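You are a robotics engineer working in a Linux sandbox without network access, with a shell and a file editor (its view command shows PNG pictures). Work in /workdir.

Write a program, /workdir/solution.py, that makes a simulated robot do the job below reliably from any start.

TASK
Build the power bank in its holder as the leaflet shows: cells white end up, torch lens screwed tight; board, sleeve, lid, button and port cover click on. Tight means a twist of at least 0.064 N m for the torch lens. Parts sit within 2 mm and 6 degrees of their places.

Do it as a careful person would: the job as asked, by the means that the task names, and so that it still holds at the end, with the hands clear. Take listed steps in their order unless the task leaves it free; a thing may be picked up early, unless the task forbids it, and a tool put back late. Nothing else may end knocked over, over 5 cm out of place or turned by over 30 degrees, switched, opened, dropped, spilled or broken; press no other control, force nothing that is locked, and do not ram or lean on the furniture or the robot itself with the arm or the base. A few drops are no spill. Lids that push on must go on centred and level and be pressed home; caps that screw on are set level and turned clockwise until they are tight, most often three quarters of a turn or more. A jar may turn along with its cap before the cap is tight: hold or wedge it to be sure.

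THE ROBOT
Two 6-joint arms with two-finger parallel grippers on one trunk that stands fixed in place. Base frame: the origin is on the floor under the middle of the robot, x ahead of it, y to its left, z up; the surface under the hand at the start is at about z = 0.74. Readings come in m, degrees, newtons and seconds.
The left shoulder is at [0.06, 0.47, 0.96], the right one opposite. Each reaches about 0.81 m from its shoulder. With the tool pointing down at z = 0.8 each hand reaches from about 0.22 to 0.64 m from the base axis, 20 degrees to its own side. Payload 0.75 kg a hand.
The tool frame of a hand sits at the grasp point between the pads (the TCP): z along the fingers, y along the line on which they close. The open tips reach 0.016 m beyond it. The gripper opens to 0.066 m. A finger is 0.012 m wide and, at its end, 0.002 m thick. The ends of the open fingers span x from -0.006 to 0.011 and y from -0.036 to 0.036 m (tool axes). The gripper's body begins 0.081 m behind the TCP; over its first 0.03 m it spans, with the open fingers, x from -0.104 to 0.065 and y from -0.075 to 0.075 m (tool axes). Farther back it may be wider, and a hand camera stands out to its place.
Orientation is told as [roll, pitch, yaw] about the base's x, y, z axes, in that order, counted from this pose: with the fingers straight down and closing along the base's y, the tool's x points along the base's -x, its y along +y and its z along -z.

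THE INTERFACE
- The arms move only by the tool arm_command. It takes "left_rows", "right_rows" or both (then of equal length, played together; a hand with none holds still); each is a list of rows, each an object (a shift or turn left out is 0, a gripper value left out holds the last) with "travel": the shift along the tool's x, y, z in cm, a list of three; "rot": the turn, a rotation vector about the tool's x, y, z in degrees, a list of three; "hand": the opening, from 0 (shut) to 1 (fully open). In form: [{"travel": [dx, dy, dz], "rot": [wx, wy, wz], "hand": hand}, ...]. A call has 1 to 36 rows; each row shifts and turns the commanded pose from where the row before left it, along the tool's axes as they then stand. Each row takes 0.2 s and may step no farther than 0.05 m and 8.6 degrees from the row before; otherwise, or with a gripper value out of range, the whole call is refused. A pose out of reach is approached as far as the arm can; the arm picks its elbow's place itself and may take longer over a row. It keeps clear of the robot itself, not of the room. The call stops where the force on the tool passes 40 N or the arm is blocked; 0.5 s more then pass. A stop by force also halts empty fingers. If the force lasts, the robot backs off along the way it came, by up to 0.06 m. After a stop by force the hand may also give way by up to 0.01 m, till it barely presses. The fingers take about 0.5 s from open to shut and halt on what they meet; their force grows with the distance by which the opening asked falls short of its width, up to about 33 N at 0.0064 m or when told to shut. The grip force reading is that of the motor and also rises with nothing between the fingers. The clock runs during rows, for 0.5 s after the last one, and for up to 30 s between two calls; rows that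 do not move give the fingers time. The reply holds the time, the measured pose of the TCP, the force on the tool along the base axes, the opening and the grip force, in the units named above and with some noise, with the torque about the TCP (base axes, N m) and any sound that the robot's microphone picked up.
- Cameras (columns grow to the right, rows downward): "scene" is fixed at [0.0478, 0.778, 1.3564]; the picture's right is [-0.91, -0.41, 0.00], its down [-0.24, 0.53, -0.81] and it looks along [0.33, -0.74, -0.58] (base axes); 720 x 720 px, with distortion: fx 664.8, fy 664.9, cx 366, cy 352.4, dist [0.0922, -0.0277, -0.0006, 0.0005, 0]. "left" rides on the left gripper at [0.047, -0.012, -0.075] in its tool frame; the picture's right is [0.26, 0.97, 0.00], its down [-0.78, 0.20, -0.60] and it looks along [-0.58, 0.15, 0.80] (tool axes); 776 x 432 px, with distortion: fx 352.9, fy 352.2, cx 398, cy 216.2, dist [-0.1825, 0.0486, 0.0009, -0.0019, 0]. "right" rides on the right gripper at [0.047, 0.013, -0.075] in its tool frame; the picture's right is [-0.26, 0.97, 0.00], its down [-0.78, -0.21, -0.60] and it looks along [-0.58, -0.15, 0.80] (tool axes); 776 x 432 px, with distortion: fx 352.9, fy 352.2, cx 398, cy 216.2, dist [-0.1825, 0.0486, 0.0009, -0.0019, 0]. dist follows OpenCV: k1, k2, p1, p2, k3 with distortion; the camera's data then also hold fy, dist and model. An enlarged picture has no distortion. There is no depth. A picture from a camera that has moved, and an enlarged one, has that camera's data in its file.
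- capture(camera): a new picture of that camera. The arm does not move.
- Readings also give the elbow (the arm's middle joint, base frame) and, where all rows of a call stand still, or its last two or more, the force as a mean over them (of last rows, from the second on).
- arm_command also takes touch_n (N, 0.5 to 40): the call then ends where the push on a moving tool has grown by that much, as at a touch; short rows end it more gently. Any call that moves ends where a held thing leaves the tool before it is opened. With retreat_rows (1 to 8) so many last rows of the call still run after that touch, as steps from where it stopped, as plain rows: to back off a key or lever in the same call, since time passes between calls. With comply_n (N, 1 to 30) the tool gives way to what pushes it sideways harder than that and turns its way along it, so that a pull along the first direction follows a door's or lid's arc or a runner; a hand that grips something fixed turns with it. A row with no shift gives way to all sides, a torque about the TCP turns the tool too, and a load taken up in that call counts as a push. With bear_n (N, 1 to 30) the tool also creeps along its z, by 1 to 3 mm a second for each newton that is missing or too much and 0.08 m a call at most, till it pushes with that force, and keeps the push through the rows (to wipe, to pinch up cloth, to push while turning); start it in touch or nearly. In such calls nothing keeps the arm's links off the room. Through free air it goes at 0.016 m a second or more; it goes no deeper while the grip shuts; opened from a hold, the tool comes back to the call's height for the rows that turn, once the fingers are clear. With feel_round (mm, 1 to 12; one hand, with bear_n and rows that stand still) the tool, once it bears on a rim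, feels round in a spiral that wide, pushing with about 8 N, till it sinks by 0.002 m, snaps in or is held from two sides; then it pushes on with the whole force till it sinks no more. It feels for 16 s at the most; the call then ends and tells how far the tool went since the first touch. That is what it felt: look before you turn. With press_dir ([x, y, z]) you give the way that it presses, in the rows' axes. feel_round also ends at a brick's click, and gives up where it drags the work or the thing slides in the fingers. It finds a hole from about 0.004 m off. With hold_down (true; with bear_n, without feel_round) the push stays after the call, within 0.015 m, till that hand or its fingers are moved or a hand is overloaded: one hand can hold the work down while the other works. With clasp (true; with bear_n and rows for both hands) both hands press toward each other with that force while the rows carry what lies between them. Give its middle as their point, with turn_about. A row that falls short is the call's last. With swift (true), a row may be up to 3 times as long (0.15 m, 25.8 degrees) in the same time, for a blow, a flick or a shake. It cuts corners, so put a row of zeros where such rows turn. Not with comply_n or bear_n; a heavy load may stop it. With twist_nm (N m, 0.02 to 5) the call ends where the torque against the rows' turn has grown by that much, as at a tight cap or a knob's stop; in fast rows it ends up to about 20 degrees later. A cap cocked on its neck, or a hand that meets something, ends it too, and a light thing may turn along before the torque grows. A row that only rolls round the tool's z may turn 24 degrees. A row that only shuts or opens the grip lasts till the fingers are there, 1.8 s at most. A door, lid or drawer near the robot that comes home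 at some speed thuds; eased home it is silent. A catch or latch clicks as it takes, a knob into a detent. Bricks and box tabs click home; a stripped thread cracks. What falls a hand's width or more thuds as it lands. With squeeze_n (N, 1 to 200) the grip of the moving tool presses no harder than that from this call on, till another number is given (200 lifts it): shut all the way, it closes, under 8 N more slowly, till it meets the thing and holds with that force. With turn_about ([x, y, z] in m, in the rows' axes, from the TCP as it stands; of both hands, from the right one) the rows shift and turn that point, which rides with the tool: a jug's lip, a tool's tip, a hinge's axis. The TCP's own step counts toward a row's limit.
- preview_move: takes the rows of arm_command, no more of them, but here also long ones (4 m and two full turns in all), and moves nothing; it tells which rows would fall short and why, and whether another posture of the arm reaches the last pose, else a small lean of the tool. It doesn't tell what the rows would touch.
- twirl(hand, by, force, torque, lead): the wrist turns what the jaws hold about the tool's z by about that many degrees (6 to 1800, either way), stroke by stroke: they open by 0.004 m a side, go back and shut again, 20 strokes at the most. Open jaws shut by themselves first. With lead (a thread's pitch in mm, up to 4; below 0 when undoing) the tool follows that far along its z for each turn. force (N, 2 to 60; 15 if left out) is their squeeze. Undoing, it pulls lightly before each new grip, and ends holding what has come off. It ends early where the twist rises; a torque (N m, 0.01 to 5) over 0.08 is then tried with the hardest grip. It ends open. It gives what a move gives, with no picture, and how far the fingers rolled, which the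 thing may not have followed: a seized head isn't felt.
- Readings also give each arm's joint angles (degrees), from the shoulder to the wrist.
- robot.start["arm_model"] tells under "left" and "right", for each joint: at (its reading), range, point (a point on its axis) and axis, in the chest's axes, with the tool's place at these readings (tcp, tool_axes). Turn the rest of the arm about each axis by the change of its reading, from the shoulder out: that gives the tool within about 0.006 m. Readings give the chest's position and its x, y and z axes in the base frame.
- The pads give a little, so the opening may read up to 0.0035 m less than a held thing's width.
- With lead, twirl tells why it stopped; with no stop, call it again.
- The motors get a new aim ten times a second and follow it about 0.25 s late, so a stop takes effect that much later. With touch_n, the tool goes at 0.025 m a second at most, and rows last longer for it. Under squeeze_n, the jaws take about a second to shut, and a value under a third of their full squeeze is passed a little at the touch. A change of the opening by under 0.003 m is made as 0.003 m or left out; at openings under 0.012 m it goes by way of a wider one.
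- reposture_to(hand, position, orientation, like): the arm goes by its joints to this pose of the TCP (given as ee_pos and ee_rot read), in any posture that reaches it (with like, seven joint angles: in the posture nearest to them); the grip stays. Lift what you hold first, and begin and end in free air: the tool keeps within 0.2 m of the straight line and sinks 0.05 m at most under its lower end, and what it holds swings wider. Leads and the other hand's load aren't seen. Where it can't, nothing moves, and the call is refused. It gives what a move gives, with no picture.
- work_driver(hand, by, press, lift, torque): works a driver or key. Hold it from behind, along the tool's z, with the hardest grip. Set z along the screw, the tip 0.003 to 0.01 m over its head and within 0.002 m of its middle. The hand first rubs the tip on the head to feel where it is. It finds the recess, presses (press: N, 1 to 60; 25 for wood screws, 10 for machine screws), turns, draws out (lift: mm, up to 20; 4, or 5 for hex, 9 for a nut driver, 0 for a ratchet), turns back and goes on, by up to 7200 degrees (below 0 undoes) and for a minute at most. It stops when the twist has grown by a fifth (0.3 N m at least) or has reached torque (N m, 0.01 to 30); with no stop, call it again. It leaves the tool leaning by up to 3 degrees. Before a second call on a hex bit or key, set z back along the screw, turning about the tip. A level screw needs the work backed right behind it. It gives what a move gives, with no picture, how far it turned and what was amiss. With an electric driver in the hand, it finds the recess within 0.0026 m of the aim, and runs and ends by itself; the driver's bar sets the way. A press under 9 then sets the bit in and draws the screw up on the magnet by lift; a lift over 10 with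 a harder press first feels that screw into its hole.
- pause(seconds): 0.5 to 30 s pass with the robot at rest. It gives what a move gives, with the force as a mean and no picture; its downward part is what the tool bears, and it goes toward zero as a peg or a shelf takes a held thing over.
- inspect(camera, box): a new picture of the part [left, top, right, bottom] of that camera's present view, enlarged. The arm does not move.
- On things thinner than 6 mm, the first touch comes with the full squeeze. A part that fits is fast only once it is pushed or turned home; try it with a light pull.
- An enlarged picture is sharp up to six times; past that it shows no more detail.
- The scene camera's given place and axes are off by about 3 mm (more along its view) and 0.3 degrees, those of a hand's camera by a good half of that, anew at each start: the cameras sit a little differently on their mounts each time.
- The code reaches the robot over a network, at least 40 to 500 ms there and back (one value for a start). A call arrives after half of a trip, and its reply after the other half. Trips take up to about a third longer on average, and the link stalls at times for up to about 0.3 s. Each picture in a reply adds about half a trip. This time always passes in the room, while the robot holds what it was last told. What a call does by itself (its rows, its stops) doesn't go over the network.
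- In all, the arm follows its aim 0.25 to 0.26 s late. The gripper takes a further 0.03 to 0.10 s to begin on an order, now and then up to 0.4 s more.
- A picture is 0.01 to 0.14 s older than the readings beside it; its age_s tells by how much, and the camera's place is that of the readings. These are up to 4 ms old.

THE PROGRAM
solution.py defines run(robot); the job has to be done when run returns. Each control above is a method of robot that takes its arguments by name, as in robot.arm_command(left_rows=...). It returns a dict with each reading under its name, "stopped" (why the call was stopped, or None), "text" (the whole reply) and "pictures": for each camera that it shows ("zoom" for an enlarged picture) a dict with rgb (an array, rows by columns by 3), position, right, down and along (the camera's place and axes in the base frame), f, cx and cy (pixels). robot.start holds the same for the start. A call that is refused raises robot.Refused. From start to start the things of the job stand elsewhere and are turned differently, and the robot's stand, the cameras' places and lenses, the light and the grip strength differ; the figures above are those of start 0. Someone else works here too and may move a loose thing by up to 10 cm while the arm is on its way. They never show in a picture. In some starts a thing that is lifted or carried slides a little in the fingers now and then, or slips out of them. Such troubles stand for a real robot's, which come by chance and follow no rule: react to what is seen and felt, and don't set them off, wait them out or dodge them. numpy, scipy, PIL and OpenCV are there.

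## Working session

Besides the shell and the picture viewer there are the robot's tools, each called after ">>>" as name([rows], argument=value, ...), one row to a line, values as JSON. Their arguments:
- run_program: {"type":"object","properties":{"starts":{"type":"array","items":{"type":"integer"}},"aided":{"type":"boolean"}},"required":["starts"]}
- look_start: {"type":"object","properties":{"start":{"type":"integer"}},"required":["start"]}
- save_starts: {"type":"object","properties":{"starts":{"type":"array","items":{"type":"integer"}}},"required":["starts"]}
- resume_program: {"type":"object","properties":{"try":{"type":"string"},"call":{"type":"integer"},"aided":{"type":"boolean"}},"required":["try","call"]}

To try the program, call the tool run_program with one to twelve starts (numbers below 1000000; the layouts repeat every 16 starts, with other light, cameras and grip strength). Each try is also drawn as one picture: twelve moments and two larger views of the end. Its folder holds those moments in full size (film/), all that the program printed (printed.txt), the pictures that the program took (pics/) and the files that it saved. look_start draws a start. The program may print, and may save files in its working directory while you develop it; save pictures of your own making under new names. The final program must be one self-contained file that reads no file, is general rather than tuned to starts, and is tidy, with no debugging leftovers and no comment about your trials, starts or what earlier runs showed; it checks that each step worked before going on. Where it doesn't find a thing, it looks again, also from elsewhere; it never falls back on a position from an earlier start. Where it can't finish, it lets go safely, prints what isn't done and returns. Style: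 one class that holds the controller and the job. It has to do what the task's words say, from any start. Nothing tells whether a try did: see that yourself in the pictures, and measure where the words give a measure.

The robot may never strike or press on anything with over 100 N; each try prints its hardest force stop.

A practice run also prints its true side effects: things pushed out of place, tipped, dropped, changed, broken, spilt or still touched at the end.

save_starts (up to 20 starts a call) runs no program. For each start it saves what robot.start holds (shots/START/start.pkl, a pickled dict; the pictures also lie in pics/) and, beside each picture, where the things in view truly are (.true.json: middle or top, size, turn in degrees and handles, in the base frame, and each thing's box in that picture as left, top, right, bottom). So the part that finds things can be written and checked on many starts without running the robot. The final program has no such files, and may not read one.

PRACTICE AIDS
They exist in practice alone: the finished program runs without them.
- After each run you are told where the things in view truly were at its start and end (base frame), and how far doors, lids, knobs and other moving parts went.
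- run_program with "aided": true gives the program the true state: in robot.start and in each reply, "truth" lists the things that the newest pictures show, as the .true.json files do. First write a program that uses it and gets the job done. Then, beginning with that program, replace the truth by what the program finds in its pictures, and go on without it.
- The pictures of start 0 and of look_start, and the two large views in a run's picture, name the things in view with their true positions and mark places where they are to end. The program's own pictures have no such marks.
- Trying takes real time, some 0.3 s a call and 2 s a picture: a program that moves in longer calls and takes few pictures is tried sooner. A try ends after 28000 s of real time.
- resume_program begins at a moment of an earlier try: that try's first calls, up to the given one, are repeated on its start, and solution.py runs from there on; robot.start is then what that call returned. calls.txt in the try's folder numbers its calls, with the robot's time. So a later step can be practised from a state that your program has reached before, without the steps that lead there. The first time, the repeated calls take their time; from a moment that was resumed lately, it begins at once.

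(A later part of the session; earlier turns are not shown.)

```bash
cd /workdir; cat src/f_main.py
```

```text
# ---------------------------------------------------------------- the builder

SPARE = 0.005
STIFFNESS = np.array([200, 285, 285, 69, 165, 10])
SHOULDER = np.eye(6)[1]
MOST_TRIM = np.r_[[0.004] * 3, [0.7 * DEG] * 3]
LEVEL = np.array([1, 1, 0, 0, 0, 1])
SUNK = 0.0017

# An arm's errors are its joints' offsets and twists of its base, its hand and its camera's mount.
JOINTS, BASE, DRIFT, MOUNT = (slice(6 * k, 6 * k + 6) for k in range(4))
ARM_SPREADS = (np.eye(6) * (2 * DEG) ** 2, spread_of(3, 0.4), spread_of(0.35, 0.06), spread_of((2, 2, 3), 0.25))
PICTURE_SPREAD = spread_of(0.1, 0.1)
NUDGES = (spread_of(2, 2), spread_of((7, 7, 4), (4, 4, 7)))
SLIPS = (spread_of((3, 1, 3), (3, 5, 3)), spread_of((8, 1, 8), (3, 14, 3)))
DROPS = (spread_of(3, 3), spread_of((12, 12, 8), (6, 6, 14)))
MOST_THINGS = 28
RELAY_COST = 7
LEAST_MERIT = 0.3
SURVEY = ((0.3, (0.25, 0.34, 0.43, 0.52, 0.61, 0.70)), (0.06, (0.66, 0.55, 0.45, 0.35, 0.25)))
CLEAR_SIGHT = 22 * DEG
WHITE_END = 0.15
TWIST = 0.09
SCREW_SQUEEZE = 8

# How far a part may be off its place (mm level, mm up, degrees of tilt and of turn) to be home, on its seat, or near.
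HOME, CELL_HOME, ON_SEAT, NEAR = (3, 2.6, 2.6, 3), (5, 6, 6, 180), (3, 7, 8, 7), (14, 14, 20, 20)


def reach_cost(spare):
    return np.where(spare < SPARE, np.inf, (np.maximum(0.04 - spare, 0) / 0.025) ** 2 + (np.maximum(0.012 - spare, 0) / 0.004) ** 2)


def upright_enough(heights):
    """Whether a tool points down and closes about level, by the upward parts of its x, y and z axes."""
    return (heights[..., 2] < -0.4) & (np.abs(heights[..., 1]) < 0.45)


def looseness(shoulder, q):
    """How far each joint droops under the arm's weight, and how far its friction holds it back."""
    T = forward(shoulder, q)[0]
    reach = np.linalg.norm((wrist_of(T) + 0.07 * T[:3, 2] - shoulder)[:2])
    return np.array([0, 2.2 * reach, 0.45, 0, 0, 0]) * DEG, np.array([0.07, 1.65 * reach, 0.25, 0.1, 0.12, 0.1]) * DEG


def slack_scale(slack):
    return np.r_[np.array(slack)[[0, 0, 1]] * MM, np.array(slack)[[2, 2, 3]] * DEG]


class Builder:
    """Keeps a map of the bench and of the arms' own errors, and builds the power bank by it."""

    def __init__(self, robot):
        self.robot, self.reply = robot, robot.start
        self.things = []
        self.watched = []
        self.snapped = False
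        self.failures = []
        self.fixtures = []
        self.bare = np.zeros(PLAN.shape[:2], bool)
        self.spread = np.zeros((48 + 6 * MOST_THINGS,) * 2)
        chest = pose(np.array(self.reply["chest axes"]).T, self.reply["chest position"])
        self.arms = []
        for k, name in enumerate(HANDS):
            read = read_pose(self.reply, name)
            self.arms.append(Record(
                name=name, shoulder=apply(chest, self.reply["arm_model"][name]["point"][1]), aim=read, looked_from=read,
                mount=inverse(read) @ camera_pose(self.reply["pictures"][name]), looks=0, error=np.zeros(24),
                slot=np.arange(24 * k, 24 * k + 24), trim=np.zeros(6), misses=0, wood=None, held=None, grip=None))
            for part, spread in zip((JOINTS, BASE, DRIFT, MOUNT), ARM_SPREADS):
                self.forget(self.arms[k].slot[part], spread)

    def call(self, control, **arguments):
        self.reply = getattr(self.robot, control)(**arguments)
        self.snapped |= "snap" in self.reply["text"]
        return self.reply

    # ------------------------------------------------------------ the map

    def forget(self, slot, spread):
        self.spread[slot, :] = self.spread[:, slot] = 0
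        self.spread[np.ix_(slot, slot)] = spread

    def loosen(self, thing, spread):
        self.spread[np.ix_(thing.slot, thing.slot)] += spread

    def add_thing(self, kind, where, spread):
        first = min(set(range(48, len(self.spread), 6)) - {thing.slot[0] for thing in self.things})
        thing = Record(kind=kind, shape=SHAPES[kind], pose=where, slot=np.arange(first, first + 6), in_hand=None,
                       built=False, seen=None)
        self.things.append(thing)
        self.forget(thing.slot, spread)
        return thing

    def remove(self, thing):
        self.things = [other for other in self.things if other is not thing]

    def all_of(self, kind):
        return [thing for thing in self.things if thing.kind == kind]

    def reading(self, arm):
        return read_pose(self.reply, arm.name)

    def base_error(self, arm):
        return nudged(pose(None, arm.shoulder), arm.error[BASE]) @ pose(None, -arm.shoulder)

    def tool(self, arm, read=None):
        """Where the tool truly is at a reading, by default the latest."""
        q = joints_for(arm.shoulder, self.reading(arm) if read is None else read) + arm.error[JOINTS]
        return nudged(self.base_error(arm) @ forward(arm.shoulder, q)[0], arm.error[DRIFT])

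    def joints_at(self, arm, T):
        """The joint readings at which the tool truly is at T."""
        return joints_for(arm.shoulder, inverse(self.base_error(arm)) @ nudged(T, -arm.error[DRIFT])) - arm.error[JOINTS]

    def spare(self, arm, T):
        """The reach that is left with the tool truly at T."""
        read = forward(arm.shoulder, self.joints_at(arm, T))[0]
        return min(spare_reach(arm.shoulder, wrist_of(read)), spare_reach(arm.shoulder, wrist_of(T)) + 0.005)

    def in_reach(self, arm, T):
        """T, drawn in toward the shoulder as far as need be."""
        T = drawn_in(arm.shoulder, T)
        return drawn_in(arm.shoulder, T, SPARE + spare_reach(arm.shoulder, wrist_of(T)) - self.spare(arm, T))

    def solids(self, leave_out=(), near=None, within=0.0):
        return [solid for thing in self.things if not any(thing is other for other in leave_out)
                and (near is None or np.linalg.norm((thing.pose[:3, 3] - near)[:2]) < within + KINDS[thing.kind].size[0] * MM / 2)
                for solid in placed_solids(thing)]

    def place_view(self, view):
        arm = view.arm
        view.tool = self.tool(arm, view.read)
        view.pose = view.tool @ nudged(arm.mount, arm.error[MOUNT])
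        if arm.held:
            arm.held.pose = view.tool @ arm.held.in_hand

    def relative_motion(self, view, thing):
        """How a thing moves against a camera with each number of the map."""
        arm, at, A = view.arm, thing.pose[:3, 3], np.zeros((6, len(self.spread)))
        A[:, arm.slot[MOUNT]] = -lever(view.pose[:3, 3], at) @ turned_axes(view.tool)
        if thing is arm.held:
            A[:, thing.slot] = turned_axes(view.tool)
        else:
            A[:, thing.slot] = np.eye(6)
            A[:, arm.slot[JOINTS]] = -jacobian(arm.shoulder, joints_for(arm.shoulder, view.read) + arm.error[JOINTS], at)
            A[:, arm.slot[BASE]] = -lever(arm.shoulder, at)
            A[:, arm.slot[DRIFT]] = -lever(view.tool[:3, 3], at)
        return A

    def learn(self, found):
        """Carries what a picture showed about one thing over to the whole map."""
        gain = self.spread @ found.motion.T @ np.linalg.inv(found.before)
        self.spread -= gain @ (found.before - found.spread) @ gain.T
        self.spread = (self.spread + self.spread.T) / 2
        change = gain @ found.twist
        for arm in self.arms:
            arm.error += change[arm.slot]
        for thing in self.things:
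            if thing.in_hand is None:
                thing.pose = nudged(thing.pose, change[thing.slot])
            else:
                thing.in_hand = nudged(thing.in_hand, change[thing.slot])

    def examine(self, view, thing, search=None, doubt=np.zeros((6, 6))):
        """Fits a thing to a picture near where the map has it, searching as widely as the map is unsure."""
        A = self.relative_motion(view, thing)
        spread = A @ self.spread @ A.T + A[:, thing.slot] @ doubt @ A[:, thing.slot].T + PICTURE_SPREAD
        middle = (view.pose[:3, 3] + thing.pose[:3, 3]) / 2
        others = self.solids([thing], middle, np.linalg.norm((middle - thing.pose[:3, 3])[:2]) + 0.06)
        found = max((fit(view, Record(shape=thing.shape, pose=guess), others, thing.pose, spread)
                     for guess in rough_fits(view, thing, others, spread if search is None else search)),
                    key=lambda f: f.share * f.count ** 0.2 * np.exp(-0.01 * f.surprise))
        found.motion, found.before, found.doubt = A, spread, doubt
        width = np.sqrt(np.trace(spread[:3, :3])) if search is None else 0
        if width > WIDE_SEARCH:
            found.good = found.share > (0.9 if width > 2.5 * WIDE_SEARCH else 0.8) and found.count > max(20, 0.5 * found.whole)
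        else:
            found.good = found.share > 0.55 and found.count * found.share >= 10
        found.good &= found.surprise < 60 and all(np.linalg.norm(middle_of(other.kind, other.pose) - middle_of(thing.kind, found.pose)) > 0.011
                                                  for other in self.all_of(thing.kind) if other is not thing)
        return found

    def match(self, view, thing, watched=False):
        """Looks for a thing near where the map has it, farther off if it is watched, and learns from it if it is there."""
        if not in_picture(view, project(view, apply(thing.pose, hull_points(thing.kind)))).any():
            return None
        found = self.examine(view, thing)
        for doubt in SLIPS if thing is view.arm.held else NUDGES:
            if (found.good and found.surprise < 18 and found.share > 0.85 * watched) or not (found.good or watched):
                break
            again = self.examine(view, thing, doubt=doubt)
            if again.good and (not found.good or found.surprise >= 18 or again.share > found.share + 0.08):
                found = again
        if found.good:
            self.loosen(thing, found.doubt)
            self.learn(found)
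            self.place_view(view)
        return found

    def turn_to(self, view):
        """Makes a picture the one that the map learns from; the hand's drift differs from place to place."""
        arm = view.arm
        way = difference(view.read, arm.looked_from)
        kept, drift = np.exp(-0.05 - np.linalg.norm(way[:3]) / 0.15 - np.linalg.norm(way[3:])), arm.slot[DRIFT]
        arm.looked_from = view.read
        arm.error[DRIFT] *= kept
        self.spread[drift, :] *= kept
        self.spread[:, drift] *= kept
        self.spread[np.ix_(drift, drift)] += (1 - kept ** 2) * ARM_SPREADS[2]
        self.place_view(view)

    def picture(self, arm):
        picture = self.robot.capture(camera=arm.name)["pictures"][arm.name]
        arm.looks += 1
        arm.mount = nudged(arm.mount, difference(inverse(self.reading(arm)) @ camera_pose(picture), arm.mount) / arm.looks)
        view = make_view(picture, finger_screens(self.reply[arm.name + "_width"], nudged(arm.mount, arm.error[MOUNT])))
        view.arm, view.read, view.wood = arm, camera_pose(picture) @ inverse(arm.mount), arm.wood
        self.turn_to(view)
        return view

    def look(self, arm):
        """Takes a picture and brings the map into line with it."""
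        view = self.picture(arm)
        if arm.held:
            self.loosen(arm.held, spread_of((1, 0.3, 1.5), (0.5, 2, 0.5)))
        for thing in sorted(self.things, key=lambda t: -KINDS[t.kind].size[0] / np.linalg.norm(t.pose[:3, 3] - view.pose[:3, 3])):
            thing.seen = self.match(view, thing, any(thing is other for other in self.watched))
        if arm.wood is not None:
            self.chart(view)
        return view

    # ------------------------------------------------------------ finding

    def sightings(self, view, kind):
        """The things of a kind that a picture shows standing on the table and the map hasn't."""
        self.place_view(view)
        sightings = []
        for patch in patches(view, SIGNS[kind], {"cell": 12, "rack": 8}.get(kind, 3)):
            for flip in (0, np.pi) if KINDS[kind].turns == 1 else (0,):
                guess = flat_pose(*patch.place, SIGNS[kind].foot, patch.yaw + flip)
                if self.taken(kind, guess):
                    continue
                thing = self.add_thing(kind, guess, SIGNS[kind].spread)
                found = self.examine(view, thing, spread_of((4, 4, 0.1), (0.1, 0.1, 1 if KINDS[kind].turns == ROUND else 4)))
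                self.remove(thing)
                merit = found.share ** 2 * found.count / (found.count + 0.3 * found.whole) * (0.5 + 0.6 * patch.score)
                if found.share > 0.7 and found.surprise < 20 and found.count > max(25, 0.45 * found.whole) and merit > LEAST_MERIT:
                    sightings.append(Record(view=view, place=inverse(view.pose) @ found.pose, merit=merit))
        return sightings

    def taken(self, kind, where):
        middle = middle_of(kind, where)
        return clearance(middle[None], self.fixtures) < 0 or any(
            (np.abs(apply(inverse(thing.pose), middle)[:2]) < np.array(KINDS[thing.kind].size[:2]) * MM / 2 + 0.003).all()
            for thing in self.things if thing.in_hand is None and (thing.kind, kind) != ("rack", "cell") and not fallen(thing))

    def discover(self, views, kind):
        """Adds to the map what these pictures show best of a kind, till it has as many as there are; tells whether it found any."""
        missing = self.missing(kind)
        for sighting in sorted([each for view in views for each in self.sightings(view, kind)], key=lambda s: -s.merit):
            self.turn_to(sighting.view)
            seen = sighting.view.pose @ sighting.place
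            where = flat_pose(*seen[:2, 3], SIGNS[kind].foot, yaw_of(seen))
            if self.missing(kind) and not self.taken(kind, where):
                self.adopt(kind, where, SIGNS[kind].spread, sighting.view, views, spread_of(1, 0.5))
        return self.missing(kind) < missing

    def adopt(self, kind, where, spread, view, views, search=None):
        """Enters a thing in the map if a picture shows it near a pose and the other pictures don't speak against it."""
        self.turn_to(view)
        before = self.spread.copy(), [arm.error.copy() for arm in self.arms], [(thing.pose, thing.in_hand) for thing in self.things]
        thing = self.add_thing(kind, where, spread)
        found = self.examine(view, thing, search)
        votes = [found.good]
        if found.good:
            self.learn(found)
            for other in sorted(views, key=lambda v: (v.arm is not view.arm, np.linalg.norm(difference(v.read, view.read))))[1:]:
                self.turn_to(other)
                found = self.match(other, thing)
                if found and found.count > 0.6 * found.whole:
                    votes.append(found.share > 0.6)
        if np.mean(votes) < 0.55:
            self.remove(thing)
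            self.spread = before[0]
            for arm, error in zip(self.arms, before[1]):
                arm.error = error
            for other, poses in zip(self.things, before[2]):
                other.pose, other.in_hand = poses
            return False
        if kind == "holder":
            self.fixtures = fixtures_round(thing.pose)
        return True

    def missing(self, kind):
        return (10 if kind == "cell" else 1) - len(self.all_of(kind))

    def vantage(self, arm, eye, target, above_axis=CLEAR_SIGHT):
        """The tool's pose at which the camera sees a target from a place, clear of the fingers."""
        sight = unit(np.subtract(target, eye))
        right = unit(np.cross((1, 0, 0), sight))
        camera = pose(np.c_[right, np.cross(sight, right), sight] @ rot_x(-above_axis), eye)
        return camera @ inverse(arm.mount)

    def view_from(self, arm, goal):
        if min(goal[2, 3], self.tool(arm)[2, 3]) > TABLE + 0.2:
            self.slide(arm, goal, 0.03, opening=FULL_OPENING)
        else:
            self.travel(arm, goal, FULL_OPENING)
        return self.look(arm)

    def survey(self, kinds, offset=0.0):
        """Looks over the whole bench with both hands' cameras."""
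        views = []
        for arm in self.arms:
            self.make_room(arm)
            side = np.sign(arm.shoulder[1])
            goals = [self.vantage(arm, (0.22 + 0.3 * (x - 0.24), side * (y + offset), 1.09), (x + offset, side * (y + offset), TABLE))
                     for y, xs in SURVEY for x in xs]
            own = [self.view_from(arm, self.in_reach(arm, goal)) for goal in goals]
            arm.wood = wood_colour(own) if arm.wood is None else arm.wood
            for view in own:
                view.wood = arm.wood
            views += own
        for kind in kinds:
            self.discover(views, kind)
        for view in views:
            self.place_view(view)
            self.chart(view)
        return views

    def chart(self, view):
        """Notes where a picture shows the bare table."""
        self.bare |= from_above(view, "wood", 0) > 0.6

    def look_round(self, place):
        """Pictures of a place from as far apart as the nearer arm can take them."""
        arm = min(self.arms, key=lambda a: np.linalg.norm(a.shoulder - place))
        self.make_room(arm)
        solids = self.solids() + self.fixtures
        stands = []
        for zenith in np.array([45, 30, 15]) * DEG:
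            for azimuth in np.arange(12) * 30 * DEG:
                side = rot_z(azimuth) @ rot_y(zenith) @ UP
                T = self.vantage(arm, place + side * 0.25 / np.cos(zenith) ** 0.5, place, 15 * DEG)
                if self.stance_cost(arm, T, FULL_OPENING, solids, 0) < np.inf and self.gaps(T, FULL_OPENING, solids).min() > 5:
                    stands.append((side, T))
        chosen = stands[:1]
        while len(chosen) < min(5, len(stands)):
            chosen.append(min(stands, key=lambda stand: max(stand[0] @ side for side, _ in chosen)))
        return [self.view_from(arm, T) for _, T in sorted(chosen, key=lambda stand: stand[0][1])]

    def stray_green(self, views, points):
        """How far the pictures agree (-1 to 1) that something green, which the map hasn't, is at each point."""
        solids = self.solids()
        green = [solid for thing in self.things if thing.kind in ("cell", "board") for solid in placed_solids(thing, 1.5 * MM)]
        votes, voters = np.zeros(len(points)), np.ones(len(points))
        for view in views:
            self.place_view(view)
            eye, pixels = view.pose[:3, 3], project(view, points)
            rows = np.flatnonzero(in_picture(view, pixels))
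            rows = rows[~out_of_sight(view, points[rows], solids) & ~blocked(2 * points[rows] - eye, eye, green)]
            votes[rows] += 2 * sample(colour_match(view, "green"), pixels[rows]) - 1
            voters[rows] += 1
        return votes / voters

    def discover_fallen(self, views, near):
        """Adds to the map a cell that lies or leans near a place; tells whether there is one."""
        origin = np.r_[near[:2], TABLE]
        score, middle, axis = best_rod(self.stray_green(views, ROOM.reshape(-1, 3) + origin).reshape(ROOM.shape[:3]))
        ends = [pose(pointing(way), origin + middle - way * KINDS["cell"].size[2] * MM / 2) for way in (axis, -axis)]
        signs = [[white - WHITE_END for view in views if (white := whiteness(view, end, self.solids())) is not None] for end in ends]
        where = ends[np.argmax([max(each, default=0) for each in signs])]
        return score > 0.15 and any(self.adopt("cell", where, spread_of(3, 5), view, views) for view in views)

    def search_round(self, kind, near):
        """Looks for a thing that the map hasn't round a pose; tells whether it was found."""
        views = self.look_round(middle_of(kind, near))
        return (self.discover(views, kind) or (kind == "cell" and self.discover_fallen(views, near[:3, 3]))
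                or any(self.adopt(kind, near, spread, view, views) for spread in DROPS for view in views))

    def search(self, kind, near=None):
        """Finds a thing that the map hasn't: round a pose first, then all over the bench."""
        missing = self.missing(kind)
        if near is not None and self.search_round(kind, near):
            return
        for offset in (0.04, -0.04):
            views = self.survey([kind], offset)
            if kind == "cell" and self.missing(kind) == missing:
                places = PLAN[::2, ::2]
                green = [self.stray_green(views, raised(places.reshape(-1, 2), TABLE + z)) for z in (0.009, 0.026)]
                best = uniform_filter(np.max(green, axis=0).reshape(places.shape[:2]), 5).argmax()
                self.search_round(kind, flat_pose(*places.reshape(-1, 2)[best], TABLE))
            if self.missing(kind) < missing:
                return
        raise LookupError(f"the {kind} is nowhere to be seen")

    # ------------------------------------------------------------ moving

    def send(self, arm, aims, opening=None, **options):
        """Commands the arm through poses as it reads them; tells whether it was stopped."""
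        steps = [arm.aim]
        for T in aims:
            steps += between(steps[-1], drawn_in(arm.shoulder, T), 0.045, 8 * DEG)
        stopped = False
        for first in range(1, len(steps), 36):
            rows = []
            for T in steps[first:first + 36]:
                step, arm.aim = inverse(arm.aim) @ T, T
                rows.append({"travel": (100 * step[:3, 3]).tolist(), "rot": (rotation_vector(step[:3, :3]) / DEG).tolist()})
            if opening is not None:
                rows[0]["hand"] = float(np.clip(opening / FULL_OPENING, 0, 1))
            if self.call("arm_command", **{arm.name + "_rows": rows}, **options)["stopped"]:
                stopped = True
                self.anchor(arm)
                break
        if arm.held:
            arm.held.pose = self.tool(arm) @ arm.held.in_hand
            if opening is None and self.reply[arm.name + "_width"] < arm.grip.width - 0.005:
                raise RuntimeError(f"the {self.detach(arm).kind} left the fingers")
        return stopped

    def joints(self, arm):
        return joints_for(arm.shoulder, self.reading(arm))

    def aim_for(self, arm, q, drive=0.0):
        """The command that brings the joints to q, each driven against its friction one way or the other (-1 to 1)."""
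        droop, friction = looseness(arm.shoulder, q)
        return nudged(forward(arm.shoulder, q + drive * friction - droop)[0], arm.trim)

    def anchor(self, arm):
        """Sets the arm's command, which some controls leave unknown, to where the arm stands."""
        arm.aim = drawn_in(arm.shoulder, self.aim_for(arm, self.joints(arm)))
        try:
            self.call("reposture_to", hand=arm.name, position=arm.aim[:3, 3].tolist(), orientation=read_angles(arm.aim),
                      like=self.reply[arm.name + "_joint angles"])
        except self.robot.Refused:
            arm.aim = self.reading(arm)

    def follow(self, arm, path, opening=None, **options):
        """Moves the tool along true poses, leading each joint by what its friction holds it back."""
        q, drive, aims = self.joints(arm), np.zeros(6), []
        for T in path:
            step = self.joints_at(arm, T) - q
            q = q + step
            drive = np.clip(drive + 8 * step / looseness(arm.shoulder, q)[1], -1, 1)
            aims.append(self.aim_for(arm, q, drive))
        return self.send(arm, aims + aims[-1:], opening, **options)

    def slide(self, arm, goal, step=0.012, **options):
        return self.follow(arm, between(self.tool(arm), goal, step, 5 * DEG), **options)

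    def miss(self, arm, goal, point):
        """The twist from the tool to its goal, told about a point in the tool's axes."""
        return difference(goal @ pose(None, point), self.tool(arm) @ pose(None, point))

    def tap(self, arm, goal, point, depth=0.0, lift=0.005):
        """Comes down on a pose, or so much past it, by the shoulder alone, which repeats far better than a move of all joints."""
        q = self.joints_at(arm, goal)
        rate = jacobian(arm.shoulder, q, apply(goal, point))[2, 1]
        high, low = (q + SHOULDER * height / rate for height in (lift, -depth))
        self.send(arm, [self.aim_for(arm, high, -SHOULDER)] * 2
                  + [self.aim_for(arm, low + share * (high - low), SHOULDER) for share in (1, 0.5, 0, 0)])

    def correct(self, arm, miss, point):
        """Makes later commands at this place allow for a part of a miss; the rest is chance."""
        tool = self.tool(arm)
        arm.misses += 1
        arm.trim = np.clip(arm.trim + max(1 / (arm.misses + 0.8), 0.3) * lever(apply(tool, point), tool[:3, 3]) @ miss, -MOST_TRIM, MOST_TRIM)

    def steer(self, arm, goal, slack, point=TIP_MIDDLE, tries=6):
        """Brings the tool to its goal in free air, within the slack (mm level, mm up, degrees of tilt and of turn)."""
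        for _ in range(tries):
            self.tap(arm, goal, point)
            miss = self.miss(arm, goal, point)
            self.correct(arm, miss, point)
            if np.abs(miss / slack_scale(slack)).max() < 1:
                return True
        return False

    def outline_points(self, arm, opening):
        points = [finger_points(opening), BODY_POINTS]
        if arm.held:
            points.append(apply(arm.held.in_hand, hull_points(arm.held.kind)))
        return np.vstack(points)

    def way(self, arm, start, goal, pull=0.0):
        """Poses on the straight line to a goal, turning as the joints do; pull bows the line toward the robot."""
        a, b = (joints_for(arm.shoulder, T) for T in (start, goal))
        count = int(max(np.abs(b - a).sum() / (9 * DEG), np.linalg.norm(difference(start, goal)[:3]) / 0.03)) + 1
        return [self.in_reach(arm, pose(forward(arm.shoulder, a + share * (b - a))[0][:3, :3],
                                        (1 - share) * start[:3, 3] + share * goal[:3, 3] - (pull * np.sin(np.pi * share), 0, 0)))
                for share in np.linspace(0, 1, count + 1)]

    def route(self, arm, goal):
        """A way to the goal that goes up, across above everything, and down."""
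        start = self.tool(arm)
        points = self.outline_points(arm, FULL_OPENING)
        solids = self.solids([arm.held]) + self.fixtures
        best = (-np.inf, None)
        for rise in np.arange(0, 0.16, 0.02):
            for pull in (0, 0.05):
                ends = []
                for T in (start, goal):
                    height = max(start[2, 3], goal[2, 3], TABLE + 0.085 - (apply(T, points)[:, 2].min() - T[2, 3])) + rise
                    ends.append(self.in_reach(arm, shifted(T, (0, 0, height - T[2, 3]))))
                across = self.way(arm, *ends, pull)
                swept = np.vstack([apply(T, points) for T in across])
                margin = min(clearance(swept, solids), swept[:, 2].min() - TABLE - 0.05)
                if margin > best[0] + 0.002:
                    best = (margin, across)
                if best[0] > 0.02:
                    break
            if best[0] > 0.02:
                break
        across = best[1]
        return between(start, across[0], 0.025, 8 * DEG) + across + across[-1:] + between(across[-1], goal, 0.02, 8 * DEG)

    def travel(self, arm, goal, opening=None):
        arm.trim, arm.misses = np.zeros(6), 0
        return self.follow(arm, self.route(arm, goal), opening)

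    def park(self, arm):
        side = np.sign(arm.shoulder[1])
        rest = pose(rot_z(-side * 30 * DEG) @ DOWN, arm.shoulder + (0.26, -side * 0.06, 0.03))
        if np.linalg.norm(difference(rest, self.tool(arm))[:3]) > 0.03:
            self.travel(arm, rest)

    def make_room(self, arm):
        for other in self.arms:
            if other is not arm:
                self.park(other)

    def set_fingers(self, arm, opening, **options):
        return self.send(arm, [arm.aim] * 3, opening, **options)

    def rise(self, arm, height, step=0.012):
        self.slide(arm, self.in_reach(arm, shifted(self.tool(arm), height * UP)), step)
```

```bash
cd /workdir; cat src/d_parts.py src/e_find.py; cat dev/harness.py; cat dev/late.py; cat mk.sh
```

```text
# ---------------------------------------------------------------- the parts

LEANS = tuple(range(-48, 49, 8))


def grip_site(width, tip, low, top, slides=(0,), at=(0, 0), turn=0.0, cost=0.0, room=9, precise=True, leeway=2, leans=LEANS):
    """Where a part can be held, in mm and degrees.

    tip is the fingertips' height, low the lowest that a leaning tip may come, top that of the faces held, slides are shifts
    along them, room is how much wider the fingers open, leeway is how far off they may be in height, and a site that isn't
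    precise serves only to fetch the part.
    """
    return Record(width=width * MM, tip=tip * MM, low=low * MM, top=top * MM, slides=np.array(slides) * MM, at=np.array(at) * MM,
                  turn=turn * DEG, cost=cost, room=room * MM, precise=precise, leeway=leeway, leans=np.array(leans) * DEG)


ROUND = 24
LONG = (0, -15, 15, -30, 30, -42, 42)
KINDS = {
    "holder": Record(size=(160, 91, 17.5), turns=2, sites=[]),
    "rack": Record(size=(184, 76, 17), turns=2, sites=[]),
    "blue": Record(size=(106, 43, 2), turns=2, sites=[grip_site(43, -0.8, -4, 1.3, LONG, leeway=0.8)]),
    "deep": Record(size=(107, 44, 24), turns=2, sites=[grip_site(44, 14, 10, 24, LONG)]),
    "cell": Record(size=(18, 18, 65), turns=ROUND, sites=[
        grip_site(18, 55, 46, 65, leans=range(-64, 65, 8)),
        grip_site(18, 36, 0, 65, cost=-8, precise=False, leans=(-120, -105, -90, -75, 75, 90, 105, 120))]),
    "shallow": Record(size=(107, 44, 11), turns=2, sites=[grip_site(44, 4, 1.5, 11, LONG)]),
    "red": Record(size=(100, 38, 10), turns=2, sites=[
        grip_site(11.5, 4.5, 3, 10, (0, -5, 5), leeway=1), grip_site(23.5, 4.5, 3, 10, turn=90, cost=0.5, leeway=1)]),
    "board": Record(size=(96, 38, 14), turns=1, sites=[
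        grip_site(38, 2.5, 1.2, 5.7, LONG, leeway=1), grip_site(20, 8, 6.8, 14, at=(35, 0), turn=90, cost=5, room=7, precise=False, leeway=1),
        *[grip_site(14, 7, 6.3, 10, at=(-38, 0), turn=turn, cost=7, precise=False, leeway=1) for turn in (30, 60, 90, 120, 150)]]),
    "sleeve": Record(size=(114, 51, 82), turns=2, sites=[
        grip_site(51.3, 70, 61, 82, LONG), grip_site(1.6, 70, 61, 82, (0, -10, 10), (56.2, 0), 90, 6, 14, False)]),
    "lid": Record(size=(114, 51, 22), turns=1, sites=[grip_site(51.3, 9, 6, 16, LONG)]),
    "lens": Record(size=(27, 27, 12), turns=ROUND, sites=[grip_site(27, 5, 3.5, 12, leeway=1.2)]),
    "button": Record(size=(13, 13, 9), turns=ROUND, sites=[grip_site(12.8, 5, 4.2, 9, room=7, leeway=0.8)]),
    "cover": Record(size=(28, 20, 8), turns=2, sites=[grip_site(20.2, 5.2, 4.5, 8.3, leeway=0.8), grip_site(28, 5.2, 4.5, 8.3, turn=90, cost=0.3, leeway=0.8)]),
}
FINGER_FACE = np.array([(x * (TIP_HALF_WIDTH + 0.29 * back), 0, -back) for x in np.linspace(-1, 1, 21) for back in np.arange(0, 0.0085, 0.0005)])


@cache
def grips_of(kind):
    """The ways to hold a part: the tool's pose in the part's axes, the middle and width of what is held, and a cost."""
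    grips = []
    for site in KINDS[kind].sites:
        for side in (0, np.pi) if KINDS[kind].turns == 1 or site.at.any() else (0,):
            for lean in site.leans:
                R = rot_z(site.turn + side) @ DOWN @ rot_y(lean)
                height = max(site.tip, site.low + TIP_HALF_WIDTH * abs(np.sin(lean)))
                face = FINGER_FACE @ R.T + height * UP
                touching = face[face[:, 2] < site.top].mean(0)
                for slide in site.slides:
                    middle = np.r_[site.at + slide * rot_z(site.turn)[:2, 0], touching[2]]
                    tip = middle - touching + height * UP
                    grips.append(Record(pose=pose(R, tip - R @ TIP_MIDDLE), width=site.width, opening=site.width + site.room,
                                        lean=lean, middle=middle, precise=site.precise, leeway=site.leeway,
                                        cost=site.cost + (abs(lean - 5 * DEG) / (24 * DEG)) ** 2 + (slide / 0.025) ** 2))
    return grips


@cache
def holds_of(kind):
    """The tool's poses for each grip, by the part's symmetries."""
    return np.array([[turn @ grip.pose for turn in symmetries(kind)] for grip in grips_of(kind)])


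def symmetries(kind):
    return [flat_pose(0, 0, 0, 2 * np.pi * k / KINDS[kind].turns) for k in range(KINDS[kind].turns)]


def likest(kind, where, hold, like):
    """The pose of a hold on a part, in the symmetric way that is most like a given pose."""
    best = min((where @ turn @ hold for turn in symmetries(kind)), key=lambda T: np.linalg.norm(difference(T, like)[3:]))
    if KINDS[kind].turns == ROUND:
        best = where @ flat_pose(0, 0, 0, difference(like, best)[3:] @ where[:3, 2]) @ inverse(where) @ best
    return best


def middle_of(kind, where):
    return apply(where, (0, 0, KINDS[kind].size[2] * MM / 2))


def fallen(thing):
    return tilt_of(thing.pose) > 10 * DEG


def hull_points(kind):
    length, width, height = KINDS[kind].size
    if KINDS[kind].turns == ROUND:
        ring = circles(width, count=8)[0]
    else:
        ring = oblong(length, width, -0.8, step=13)[0]
    return np.vstack([raised(ring, z) for z in np.linspace(0, height, 2 + int(height // 25))]) * MM


def fixtures_round(holder):
    """The leaflet that leans behind the holder and the wall behind that, as solids."""
    facing = flat_pose(*holder[:3, 3], wrap(yaw_of(holder) + np.pi / 2, np.pi))
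    leaflet = Record(kind="solid", normals=np.array([rot_y(30 * DEG) @ (-1, 0, 0), (0, 1, 0), (0, -1, 0), UP]),
                     offsets=np.array([-0.114 * np.cos(30 * DEG), 0.218, 0.218, 0.27]))
    wall = Record(kind="solid", normals=np.array([[-1.0, 0, 0]]), offsets=np.array([-0.31]))
    return placed_solids(Record(shape=[leaflet, wall], pose=facing))


def recipe(slack, rims=(), seat=None, leave=0.0, force=0, spot=None, cants=(0,)):
    """How a part is set in its place, by heights above that place in mm.

    slack is how well it has to be lined up (mm level, mm up, degrees of tilt and of turn), rims are where it has to find
    an opening, seat holds the heights at which it stands beside and in a close fit, and leave is where it is let go.
    force snaps it home, if need be pressing on spot, and cants are the tilts toward the robot at which it still goes in.
    """
    return Record(slack=slack, rims=[rim * MM for rim in rims], seat=seat and np.array(seat) * MM, leave=leave * MM,
                  top=max(*rims, *(seat or (0,)), leave) * MM, force=force, spot=spot and np.array(spot) * MM, cants=cants, cant=0.0)


RECIPES = {
    "table": recipe((3, 2, 1.5, 4), seat=(0, 0)),
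    "blue": recipe((0.4, 1.5, 0.8, 0.3), leave=13, cants=(0, 4, 8)),
    "deep": recipe((0.35, 1, 0.6, 0.25), rims=[7], cants=(0, 4, 7)),
    "cell": recipe((0.5, 1.2, 1, 10), rims=[23.5], leave=12),
    "shallow": recipe((0.45, 1, 0.6, 0.3), rims=[7.5], leave=-2),
    "red": recipe((0.5, 1, 0.8, 0.5), seat=(1, 1)),
    "board": recipe((0.5, 1, 0.8, 0.6), seat=(4.1, 0.8), force=32, spot=(4, 0, 11)),
    "sleeve": recipe((0.6, 1.2, 0.6, 0.5), rims=[67, 22], seat=(5.7, 1.5), force=32),
    "lid": recipe((0.6, 1, 0.6, 0.5), seat=(4.2, 1.2), force=32, spot=(5, 0, 16)),
    "lens": recipe((0.6, 1, 1, 10), seat=(6.8, 3.8)),
    "cover": recipe((0.5, 1, 1, 1.2), seat=(5.2, 1.5), leave=2.5, force=26, spot=(0, 0, 8.3)),
    "button": recipe((0.5, 1, 1, 10), seat=(4, 1.2), leave=2, force=26, spot=(0, 0, 9)),
}

# The leaflet's steps: each part, what it is set on, and where on that (mm).
STEPS = ([("blue", "holder", (0, 0, 9)), ("deep", "holder", (0, 0, 10.2))]
         + [("cell", "deep", (x, y, 0.5)) for x, y in sorted(hole_places(), key=lambda p: (-p[1], -p[0]))]
         + [("shallow", "deep", (0, 0, 57.2)), ("red", "shallow", (0, 0, 9)), ("board", "red", (0, 0, 5.7)),
            ("sleeve", "holder", (0, 0, 12)), ("lid", "sleeve", (0, 0, 76)),
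            ("lens", "lid", (-38, 0, 16)), ("cover", "lid", (35, 0, 10.8)), ("button", "lid", (-12, 0, 12))])


# ---------------------------------------------------------------- finding things by colour

TABLE = 0.74
PLAN_STEP = 0.002
PLAN = np.stack(np.meshgrid(np.arange(0.12, 0.86, PLAN_STEP), np.arange(-0.64, 0.64, PLAN_STEP), indexing="ij"), -1)

# Log brightness, red over green and green over blue, against the table's wood, with their tolerances.
COLOURS = {
    "wood": ((-0.1, 0.0, 0.0), (0.3, 0.055, 0.075)),
    "blue": ((-0.3, -0.53, -0.78), (0.35, 0.12, 0.14)),
    "red": ((-0.3, 0.73, -0.25), (0.4, 0.2, 0.16)),
    "orange": ((-0.4, 0.36, 0.35), (0.7, 0.14, 0.22)),
    "green": ((-0.5, -0.82, -0.08), (0.45, 0.2, 0.12)),
    "white": ((0.55, -0.24, -0.35), (0.2, 0.08, 0.08)),
    "pale": ((0.25, -0.23, -0.31), (0.25, 0.07, 0.08)),
    "grey": ((0.0, -0.28, -0.45), (0.25, 0.07, 0.09)),
    "navy": ((-1.1, -0.42, -0.65), (0.5, 0.17, 0.17)),
    "black": ((-1.1, -0.25, -0.41), (0.4, 0.1, 0.11)),
}


def wood_colour(views):
    """The log colour of the table, which fills most of the upper part of these pictures."""
    level = np.log(np.vstack([view.rgb[:140:3, ::3].reshape(-1, 3) for view in views]) + 8.0)
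    wood = np.log([158, 125, 84])
    for width in (0.2, 0.1, 0.06):
        hue = np.diff(level - wood, axis=1)
        near = (np.abs(hue) < width).all(1) & (np.abs((level - wood).mean(1)) < 0.6)
        if near.any():
            wood = np.median(level[near], axis=0)
    return wood


def colour_match(view, colour):
    """For each pixel that the fingers leave free, how well it has the colour (0 to 1)."""
    if view.tones is None:
        coarse = np.stack(np.meshgrid(np.arange(2, view.size[0], 4.0), np.arange(2, view.size[1], 4.0)), -1)
        hidden = blocked(to_rays(view, coarse).reshape(-1, 3), np.zeros(3), view.screens).reshape(coarse.shape[:2])
        level = np.log(cv2.GaussianBlur(view.rgb.astype(np.float32), (0, 0), 0.7) + 8) - view.wood
        tones = np.dstack([level.mean(-1), -np.diff(level, axis=-1)])
        tones[cv2.resize(hidden.astype(np.uint8), tuple(map(int, view.size))) > 0] = 2
        view.tones = np.clip(np.round(tones * 64) + 128, 0, 255).astype(np.uint8)
    centre, tolerance = COLOURS[colour]
    table = ((((np.arange(256)[:, None] - 128) / 64 - centre) / tolerance) ** 2).astype(np.float32)
    distance = cv2.transform(cv2.LUT(view.tones, table[None]), np.ones((1, 3), np.float32))
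    return 1 / (1 + (distance / 5) ** 2)


def from_above(view, colour, height):
    """The colour's match over the plan of the table, for what lies at a height above it."""
    coarse = PLAN[1::5, 1::5] + PLAN_STEP
    pixels = project(view, np.dstack([coarse, np.full(coarse.shape[:2], TABLE + height)])).astype(np.float32)
    pixels = cv2.resize(pixels, (5 * pixels.shape[1], 5 * pixels.shape[0]))[:PLAN.shape[0], :PLAN.shape[1]]
    return cv2.remap(colour_match(view, colour), pixels, None, cv2.INTER_LINEAR, borderMode=cv2.BORDER_CONSTANT, borderValue=0)


def stencil(length, width, yaw, sign):
    """Weights over the plan's grid that count for an oblong (a disc where both sizes are equal) and against its surroundings."""
    radius = int(np.hypot(length + 12, width + 12) * MM / PLAN_STEP / 2) + 1
    steps = np.arange(-radius, radius + 1) * PLAN_STEP / MM
    xy = np.stack(np.meshgrid(steps, steps, indexing="ij"), -1) @ rot_z(yaw)[:2, :2]
    outside = np.linalg.norm(xy, axis=-1) - length / 2 if length == width else (np.abs(xy) - (length / 2, width / 2)).max(-1)

    def within(distance):
        return np.clip(0.5 - distance * MM / PLAN_STEP, 0, 1)

    body = within(outside) - sign.hollow * within(outside + 4)
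    against = [within(outside - 6) - within(outside)]
    if sign.dots:
        against.append(within(np.linalg.norm(xy[:, :, None] - hole_places(), axis=-1).min(-1) - sign.dots / 2))
        body -= against[-1]
    return (body / body.sum() - sum(0.6 * part / part.sum() for part in against)).astype(np.float32)


def patches(view, sign, most):
    """The places and turns at which a picture best shows a sign."""
    layers = [from_above(view, colour, height * MM) for colour, height, _, _ in sign.patches]
    rows, columns = np.nonzero(layers[0] > 0.5)
    if len(rows) < 5:
        return []
    box = np.s_[max(rows.min() - 40, 0):rows.max() + 40, max(columns.min() - 40, 0):columns.max() + 40]
    yaws = [0.0] if all(length == width for _, _, length, width in sign.patches) else np.arange(0, np.pi, 10 * DEG)
    scores = np.array([np.mean([cv2.filter2D(layer[box], -1, stencil(length, width, yaw, sign), borderType=cv2.BORDER_CONSTANT)
                                for layer, (_, _, length, width) in zip(layers, sign.patches)], axis=0) for yaw in yaws])
    best, found = scores.max(0), []
    while len(found) < most and best.max() > 0.25:
        at = np.unravel_index(best.argmax(), best.shape)
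        found.append(Record(score=best[at], place=PLAN[box][at], yaw=yaws[scores[(slice(None),) + at].argmax()]))
        best[np.linalg.norm(PLAN[box] - found[-1].place, axis=-1) < 0.75 * sign.patches[0][3] * MM] = 0
    return found


def sign(*patches, foot=0.0, rise=1.5, tilt=1.0, hollow=False, dots=0):
    """How a thing shows from above: (colour, height, length, width) of its patches, and how it may stand, in mm and degrees."""
    return Record(patches=patches, hollow=hollow, dots=dots, foot=TABLE + foot * MM, spread=spread_of((30, 30, rise), (tilt, tilt, 8)))


SIGNS = {
    "deep": sign(("orange", 24, 107, 44), ("orange", 0, 107, 44)),
    "blue": sign(("blue", 12, 106, 43), foot=11, rise=5),
    "red": sign(("red", 12, 100, 38), foot=11, rise=5),
    "holder": sign(("black", 14, 111, 48), rise=0.1, tilt=0.1),
    "shallow": sign(("white", 10, 107, 44), dots=10),
    "rack": sign(("pale", 17, 184, 76), rise=0.3, tilt=0.3),
    "sleeve": sign(("navy", 79, 114, 51), ("navy", 4, 114, 51), hollow=True),
    "lid": sign(("black", 13, 114, 51)),
    "board": sign(("green", 9, 96, 38), foot=3, rise=4, tilt=3),
    "cell": sign(("white", 67, 14, 14), ("green", 45, 18, 18), ("green", 28, 18, 18), foot=2, rise=2.5, tilt=0.7),
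    "lens": sign(("white", 12, 22, 22)),
    "button": sign(("red", 7, 13, 13)),
    "cover": sign(("grey", 8, 28, 20)),
}

ROOM_STEP = 0.003
ROOM = np.stack(np.meshgrid(*[np.arange(-40, 41)] * 2, np.arange(1, 40), indexing="ij"), -1) * ROOM_STEP
LYING = pose(rot_y(np.pi / 2), (-0.0325, 0, 0.009))


def pointing(axes):
    """Rotations that turn z into the given directions and keep y level."""
    level = unit(np.cross(UP, axes) + (0, 1e-9, 0))
    return np.stack([np.cross(level, axes), level, axes], -1)


def best_rod(volume):
    """The score, middle and direction of the cell that best fills what scores high in a volume over the ROOM's grid."""
    random = np.random.default_rng(0)
    inside = np.vstack([raised(np.vstack([circles(12, count=6)[0], (0, 0)]), z) for z in np.linspace(-28, 28, 9)]) * MM
    smooth = uniform_filter(volume, 4)
    middles = ROOM.reshape(-1, 3)[np.argsort(-smooth.ravel())[:600]]
    axes = np.zeros_like(middles)
    for shift, turn in zip(np.geomspace(0.005, 0.0005, 10), np.r_[1, np.geomspace(0.3, 0.015, 9)]):
        picks = random.integers(len(middles), size=3000)
        middles, axes = middles[picks] + shift * random.normal(size=(3000, 3)), unit(axes[picks] + turn * random.normal(size=(3000, 3)))
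        points = middles[:, None] + np.einsum("hij,pj->hpi", pointing(axes), inside)
        scores = map_coordinates(volume, np.moveaxis(points - ROOM[0, 0, 0], -1, 0) / ROOM_STEP, order=1, cval=-1).mean(1)
        best = np.argsort(-scores)[:60]
        middles, axes = middles[best], axes[best]
    return scores.max(), middles[0], axes[0]


def whiteness(view, where, others):
    """How much a picture shows the top of a cell as its white end; None if it doesn't show it."""
    ring = apply(where, raised(circles(11, count=12)[0], KINDS["cell"].size[2] + 0.5) * MM)
    pixels = project(view, ring)
    if unit(view.pose[:3, 3] - ring[0]) @ where[:3, 2] < 0.3 or not in_picture(view, pixels).all() or out_of_sight(view, ring, others).any():
        return None
    return np.median((np.log(sample(view.rgb, pixels) + 8.0) - view.wood).mean(1))

import pickle,time,os,json,traceback
np.set_printoptions(suppress=True,precision=2,linewidth=200)
U6=np.r_[[1000]*3,[1/DEG]*3]
LOG=[None]
def say(*a):
    if LOG[0] is None: LOG[0]=open('log.txt','w')
    LOG[0].write(' '.join(map(str,a))+'\n'); LOG[0].flush()
_print=print
def print(*a):
    say('PRINT',*a); _print(*a)
    if 'Giving' in a[0] and ('index' in a[0] or "'" not in a[0][:0] and not any(w in a[0] for w in('nowhere','fitted. Not'))): say(traceback.format_exc())
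def fmt(v): return '['+' '.join('%.1f'%x for x in v)+']'
def fp(T):
    if tilt_of(T)>0.4: return fmt(T[:3,3]*1000)+' axis '+str(T[:3,2])
    return fmt(np.r_[T[:3,3]*1000,rotation_vector(T[:3,:3]@rot_z(-yaw_of(T)))[:2]/DEG,yaw_of(T)/DEG])
CAP=[1e9]
class Proxy:
    def __init__(s,robot,n=0): s.r=robot; s.start=robot.start; s.n=n; s.Refused=robot.Refused; s.tape=open('tape.pkl','wb'); s.keep('start',{},robot.start)
    def keep(s,name,kw,r):
        r=dict(r); r['pictures']={k:{a:b for a,b in p.items() if a!='rgb'} for k,p in r.get('pictures',{}).items()}
        pickle.dump((s.n,name,kw,r),s.tape); s.tape.flush()
    def __getattr__(s,name):
        def call(**kw):
            try: r=getattr(s.r,name)(**kw)
            except s.Refused as e: say('   ! refused',name,e); raise
            s.n+=1; s.keep(name,kw,r)
            if r.get('t',0)>CAP[0]: raise TimeoutError('cap')
            extra=[l[:110] for l in r.get('text','').split('\n') if l and not l.startswith(('left_','right_','chest','t:','left joints','right joints','stops so far'))]
            if extra and name not in('capture','inspect'): say('   !',s.n,extra)
            return r
        return call
def cpu(): return time.process_time()
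class Traced(Builder):
    def t(s): return '%d %.0fs'%(s.robot.n,s.reply['t'])
    def look(s,arm,*a,**k):
        v=super().look(arm,*a,**k)
        if s.things: say(s.t(),'look',arm.name[0],' '.join('%s%s:%d/%.2f/%.0f'%(t.kind,'' if t.seen.good else '?',t.seen.count,t.seen.share,t.seen.surprise) for t in s.things if t.seen and (t is arm.held or any(t is w for w in s.watched) or t.seen.count>25 and (not t.seen.good or t.seen.surprise>15))),'hand'+fmt(difference(inverse(arm.held.in_hand),arm.held.in_hand0)*U6) if arm.held else '')
        s.snap(arm,v); return v
    def snap(s,arm,v):
        with open('views.pkl','ab') as f: pickle.dump((s.robot.n,arm.name,v.pose,s.reply[arm.name+'_width'],nudged(arm.mount,arm.error[MOUNT]),[(t.kind,t.pose,t.seen and t.seen.good,t is arm.held) for t in s.things]),f)
    def attach(s,arm,part,*a):
        super().attach(arm,part,*a); part.in_hand0=inverse(part.in_hand); say(s.t(),'attach',part.kind,'width %.1f'%(s.reply[arm.name+'_width']*1000),s.reply[arm.name+'_gripper_force'])
    def steer(s,arm,goal,slack,point=TIP_MIDDLE,*a,**k):
        s.watch=(goal,point); s.misses=[]
        try: r=super().steer(arm,goal,slack,point,*a,**k)
        finally: s.watch=None
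        say(s.t(),'steer',len(s.misses),' '.join(s.misses[-2:])); return r
    def correct(s,arm,miss,point):
        if s.watch: s.misses.append(fmt(miss*U6))
        super().correct(arm,miss,point)
    watch=None; carry=None; pushing=None
    def send(s,arm,*a,**k):
        r=super().send(arm,*a,**k); s.trace(arm); return r
    def trace(s,arm):
        if s.pushing is not None: say('    p',s.robot.n,fmt((apply(s.tool(arm),s.pushing[0])-s.pushing[1])*1000),'F',fmt(s.reply[arm.name+'_ft_force']))
        elif s.watch is None and s.carry is not None and arm.held is s.carry.part:
            D=inverse(s.canted(s.carry.task))@arm.held.pose
            if D[2,3]<s.carry.task.top+0.002 and np.hypot(*D[:2,3])<0.01: say('    f',s.robot.n,fp(D),'F',fmt(s.reply[arm.name+'_ft_force']))
    def push(s,arm,force,point):
        s.pushing=(point,apply(s.tool(arm),point)); say('   push',force)
        try: super().push(arm,force,point)
        finally: s.pushing=None
    def plan(s,part,task):
        c0=cpu(); c=s.carry=super().plan(part,task)
        if not c: say(s.t(),'PLAN',part.kind,fp(part.pose),'NONE cpu %.1f'%(cpu()-c0)); s.checkpoint('none%d'%s.robot.n); return c
        say(s.t(),'PLAN',c.part.kind,fp(c.part.pose),c.arm.name,'direct%s'%('/%.0f'%(c.task.cant/DEG) if c.task.cant else '') if c.task.base else 'relay '+fp(c.task.offset),'cost %.1f lean %.0f at'%(c.cost,c.grip.lean/DEG),fmt(c.grip.middle*1000),'cpu %.1f'%(cpu()-c0)); return c
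    def place(s,carry):
        s.carry=carry; part=carry.part; super().place(carry); say(s.t(),'REL',part.kind,fp(inverse(s.goal(carry.task))@part.pose),s.snapped*'snapped')
    def secure(s,part,task):
        n=s.robot.n; r=super().secure(part,task)
        if s.robot.n>n or r and task.force: say(s.t(),'SEC',part.kind,r,fp(inverse(s.goal(task))@part.pose))
        return r
    def drag(s,part,spot,by):
        say(s.t(),'DRAG',part.kind,fp(part.pose),fmt(spot*1000),fmt(by*1000)); super().drag(part,spot,by); say(s.t(),'  now',fp(part.pose))
    def stroke(s,arm,task):
        r=super().stroke(arm,task); say(s.t(),'stroke %.0f'%(r[0]/DEG),r[1],s.reply[arm.name+'_torque']); return r
    def survey(s,*a,**k):
        r=super().survey(*a,**k); say(s.t(),'SURVEY',' '.join('%s%s'%(t.kind,(t.pose[:2,3]*1000).round().astype(int)) for t in s.things),'MISSING',[k for k in SIGNS if s.missing(k)]); return r
    def search_round(s,kind,near):
        s.checkpoint('round%d'%s.robot.n); say(s.t(),'ROUND',kind,fp(near)); c0=cpu(); r=super().search_round(kind,near); say(s.t(),'FOUND' if r else 'NOT FOUND',fp(s.things[-1].pose) if r else '','cpu %.0f'%(cpu()-c0)); return r
    def install(s,kind,*a):
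        s.checkpoint(kind); super().install(kind,*a)
    def checkpoint(s,name):
        d={k:v for k,v in s.__dict__.items() if k not in('robot','reply')}
        pickle.dump((s.robot.n,d,{k:v for k,v in s.reply.items() if k!='pictures'}),open('ck_%s.pkl'%name,'wb'))
    def report(s):
        for a in s.arms: say(a.name,'err',fmt(a.error[JOINTS]/DEG),fmt(a.error[BASE]*U6),fmt(a.error[DRIFT]*U6),fmt(a.error[MOUNT]*U6))
def run(robot):
    s=Traced(Proxy(robot))
    try: s.build()
    except Exception: say(traceback.format_exc()); _print('FAILED at',s.t())
    s.checkpoint('end'); s.report(); say(s.t(),'END cpu %.0f'%cpu())
STEPS=[s for s in STEPS if s[0] in('sleeve','lid','lens','cover','button')]
CAP[0]=760
#!/bin/bash
# usage: mk.sh dev/files...
cd /workdir; cat src/a_geom.py src/b_shapes.py dev/shapes2.py src/c_vision.py src/d_parts.py $(ls src/e_*.py 2>/dev/null) src/f_main.py src/g_job.py "$@" > solution.py; python3 -m py_compile solution.py
```

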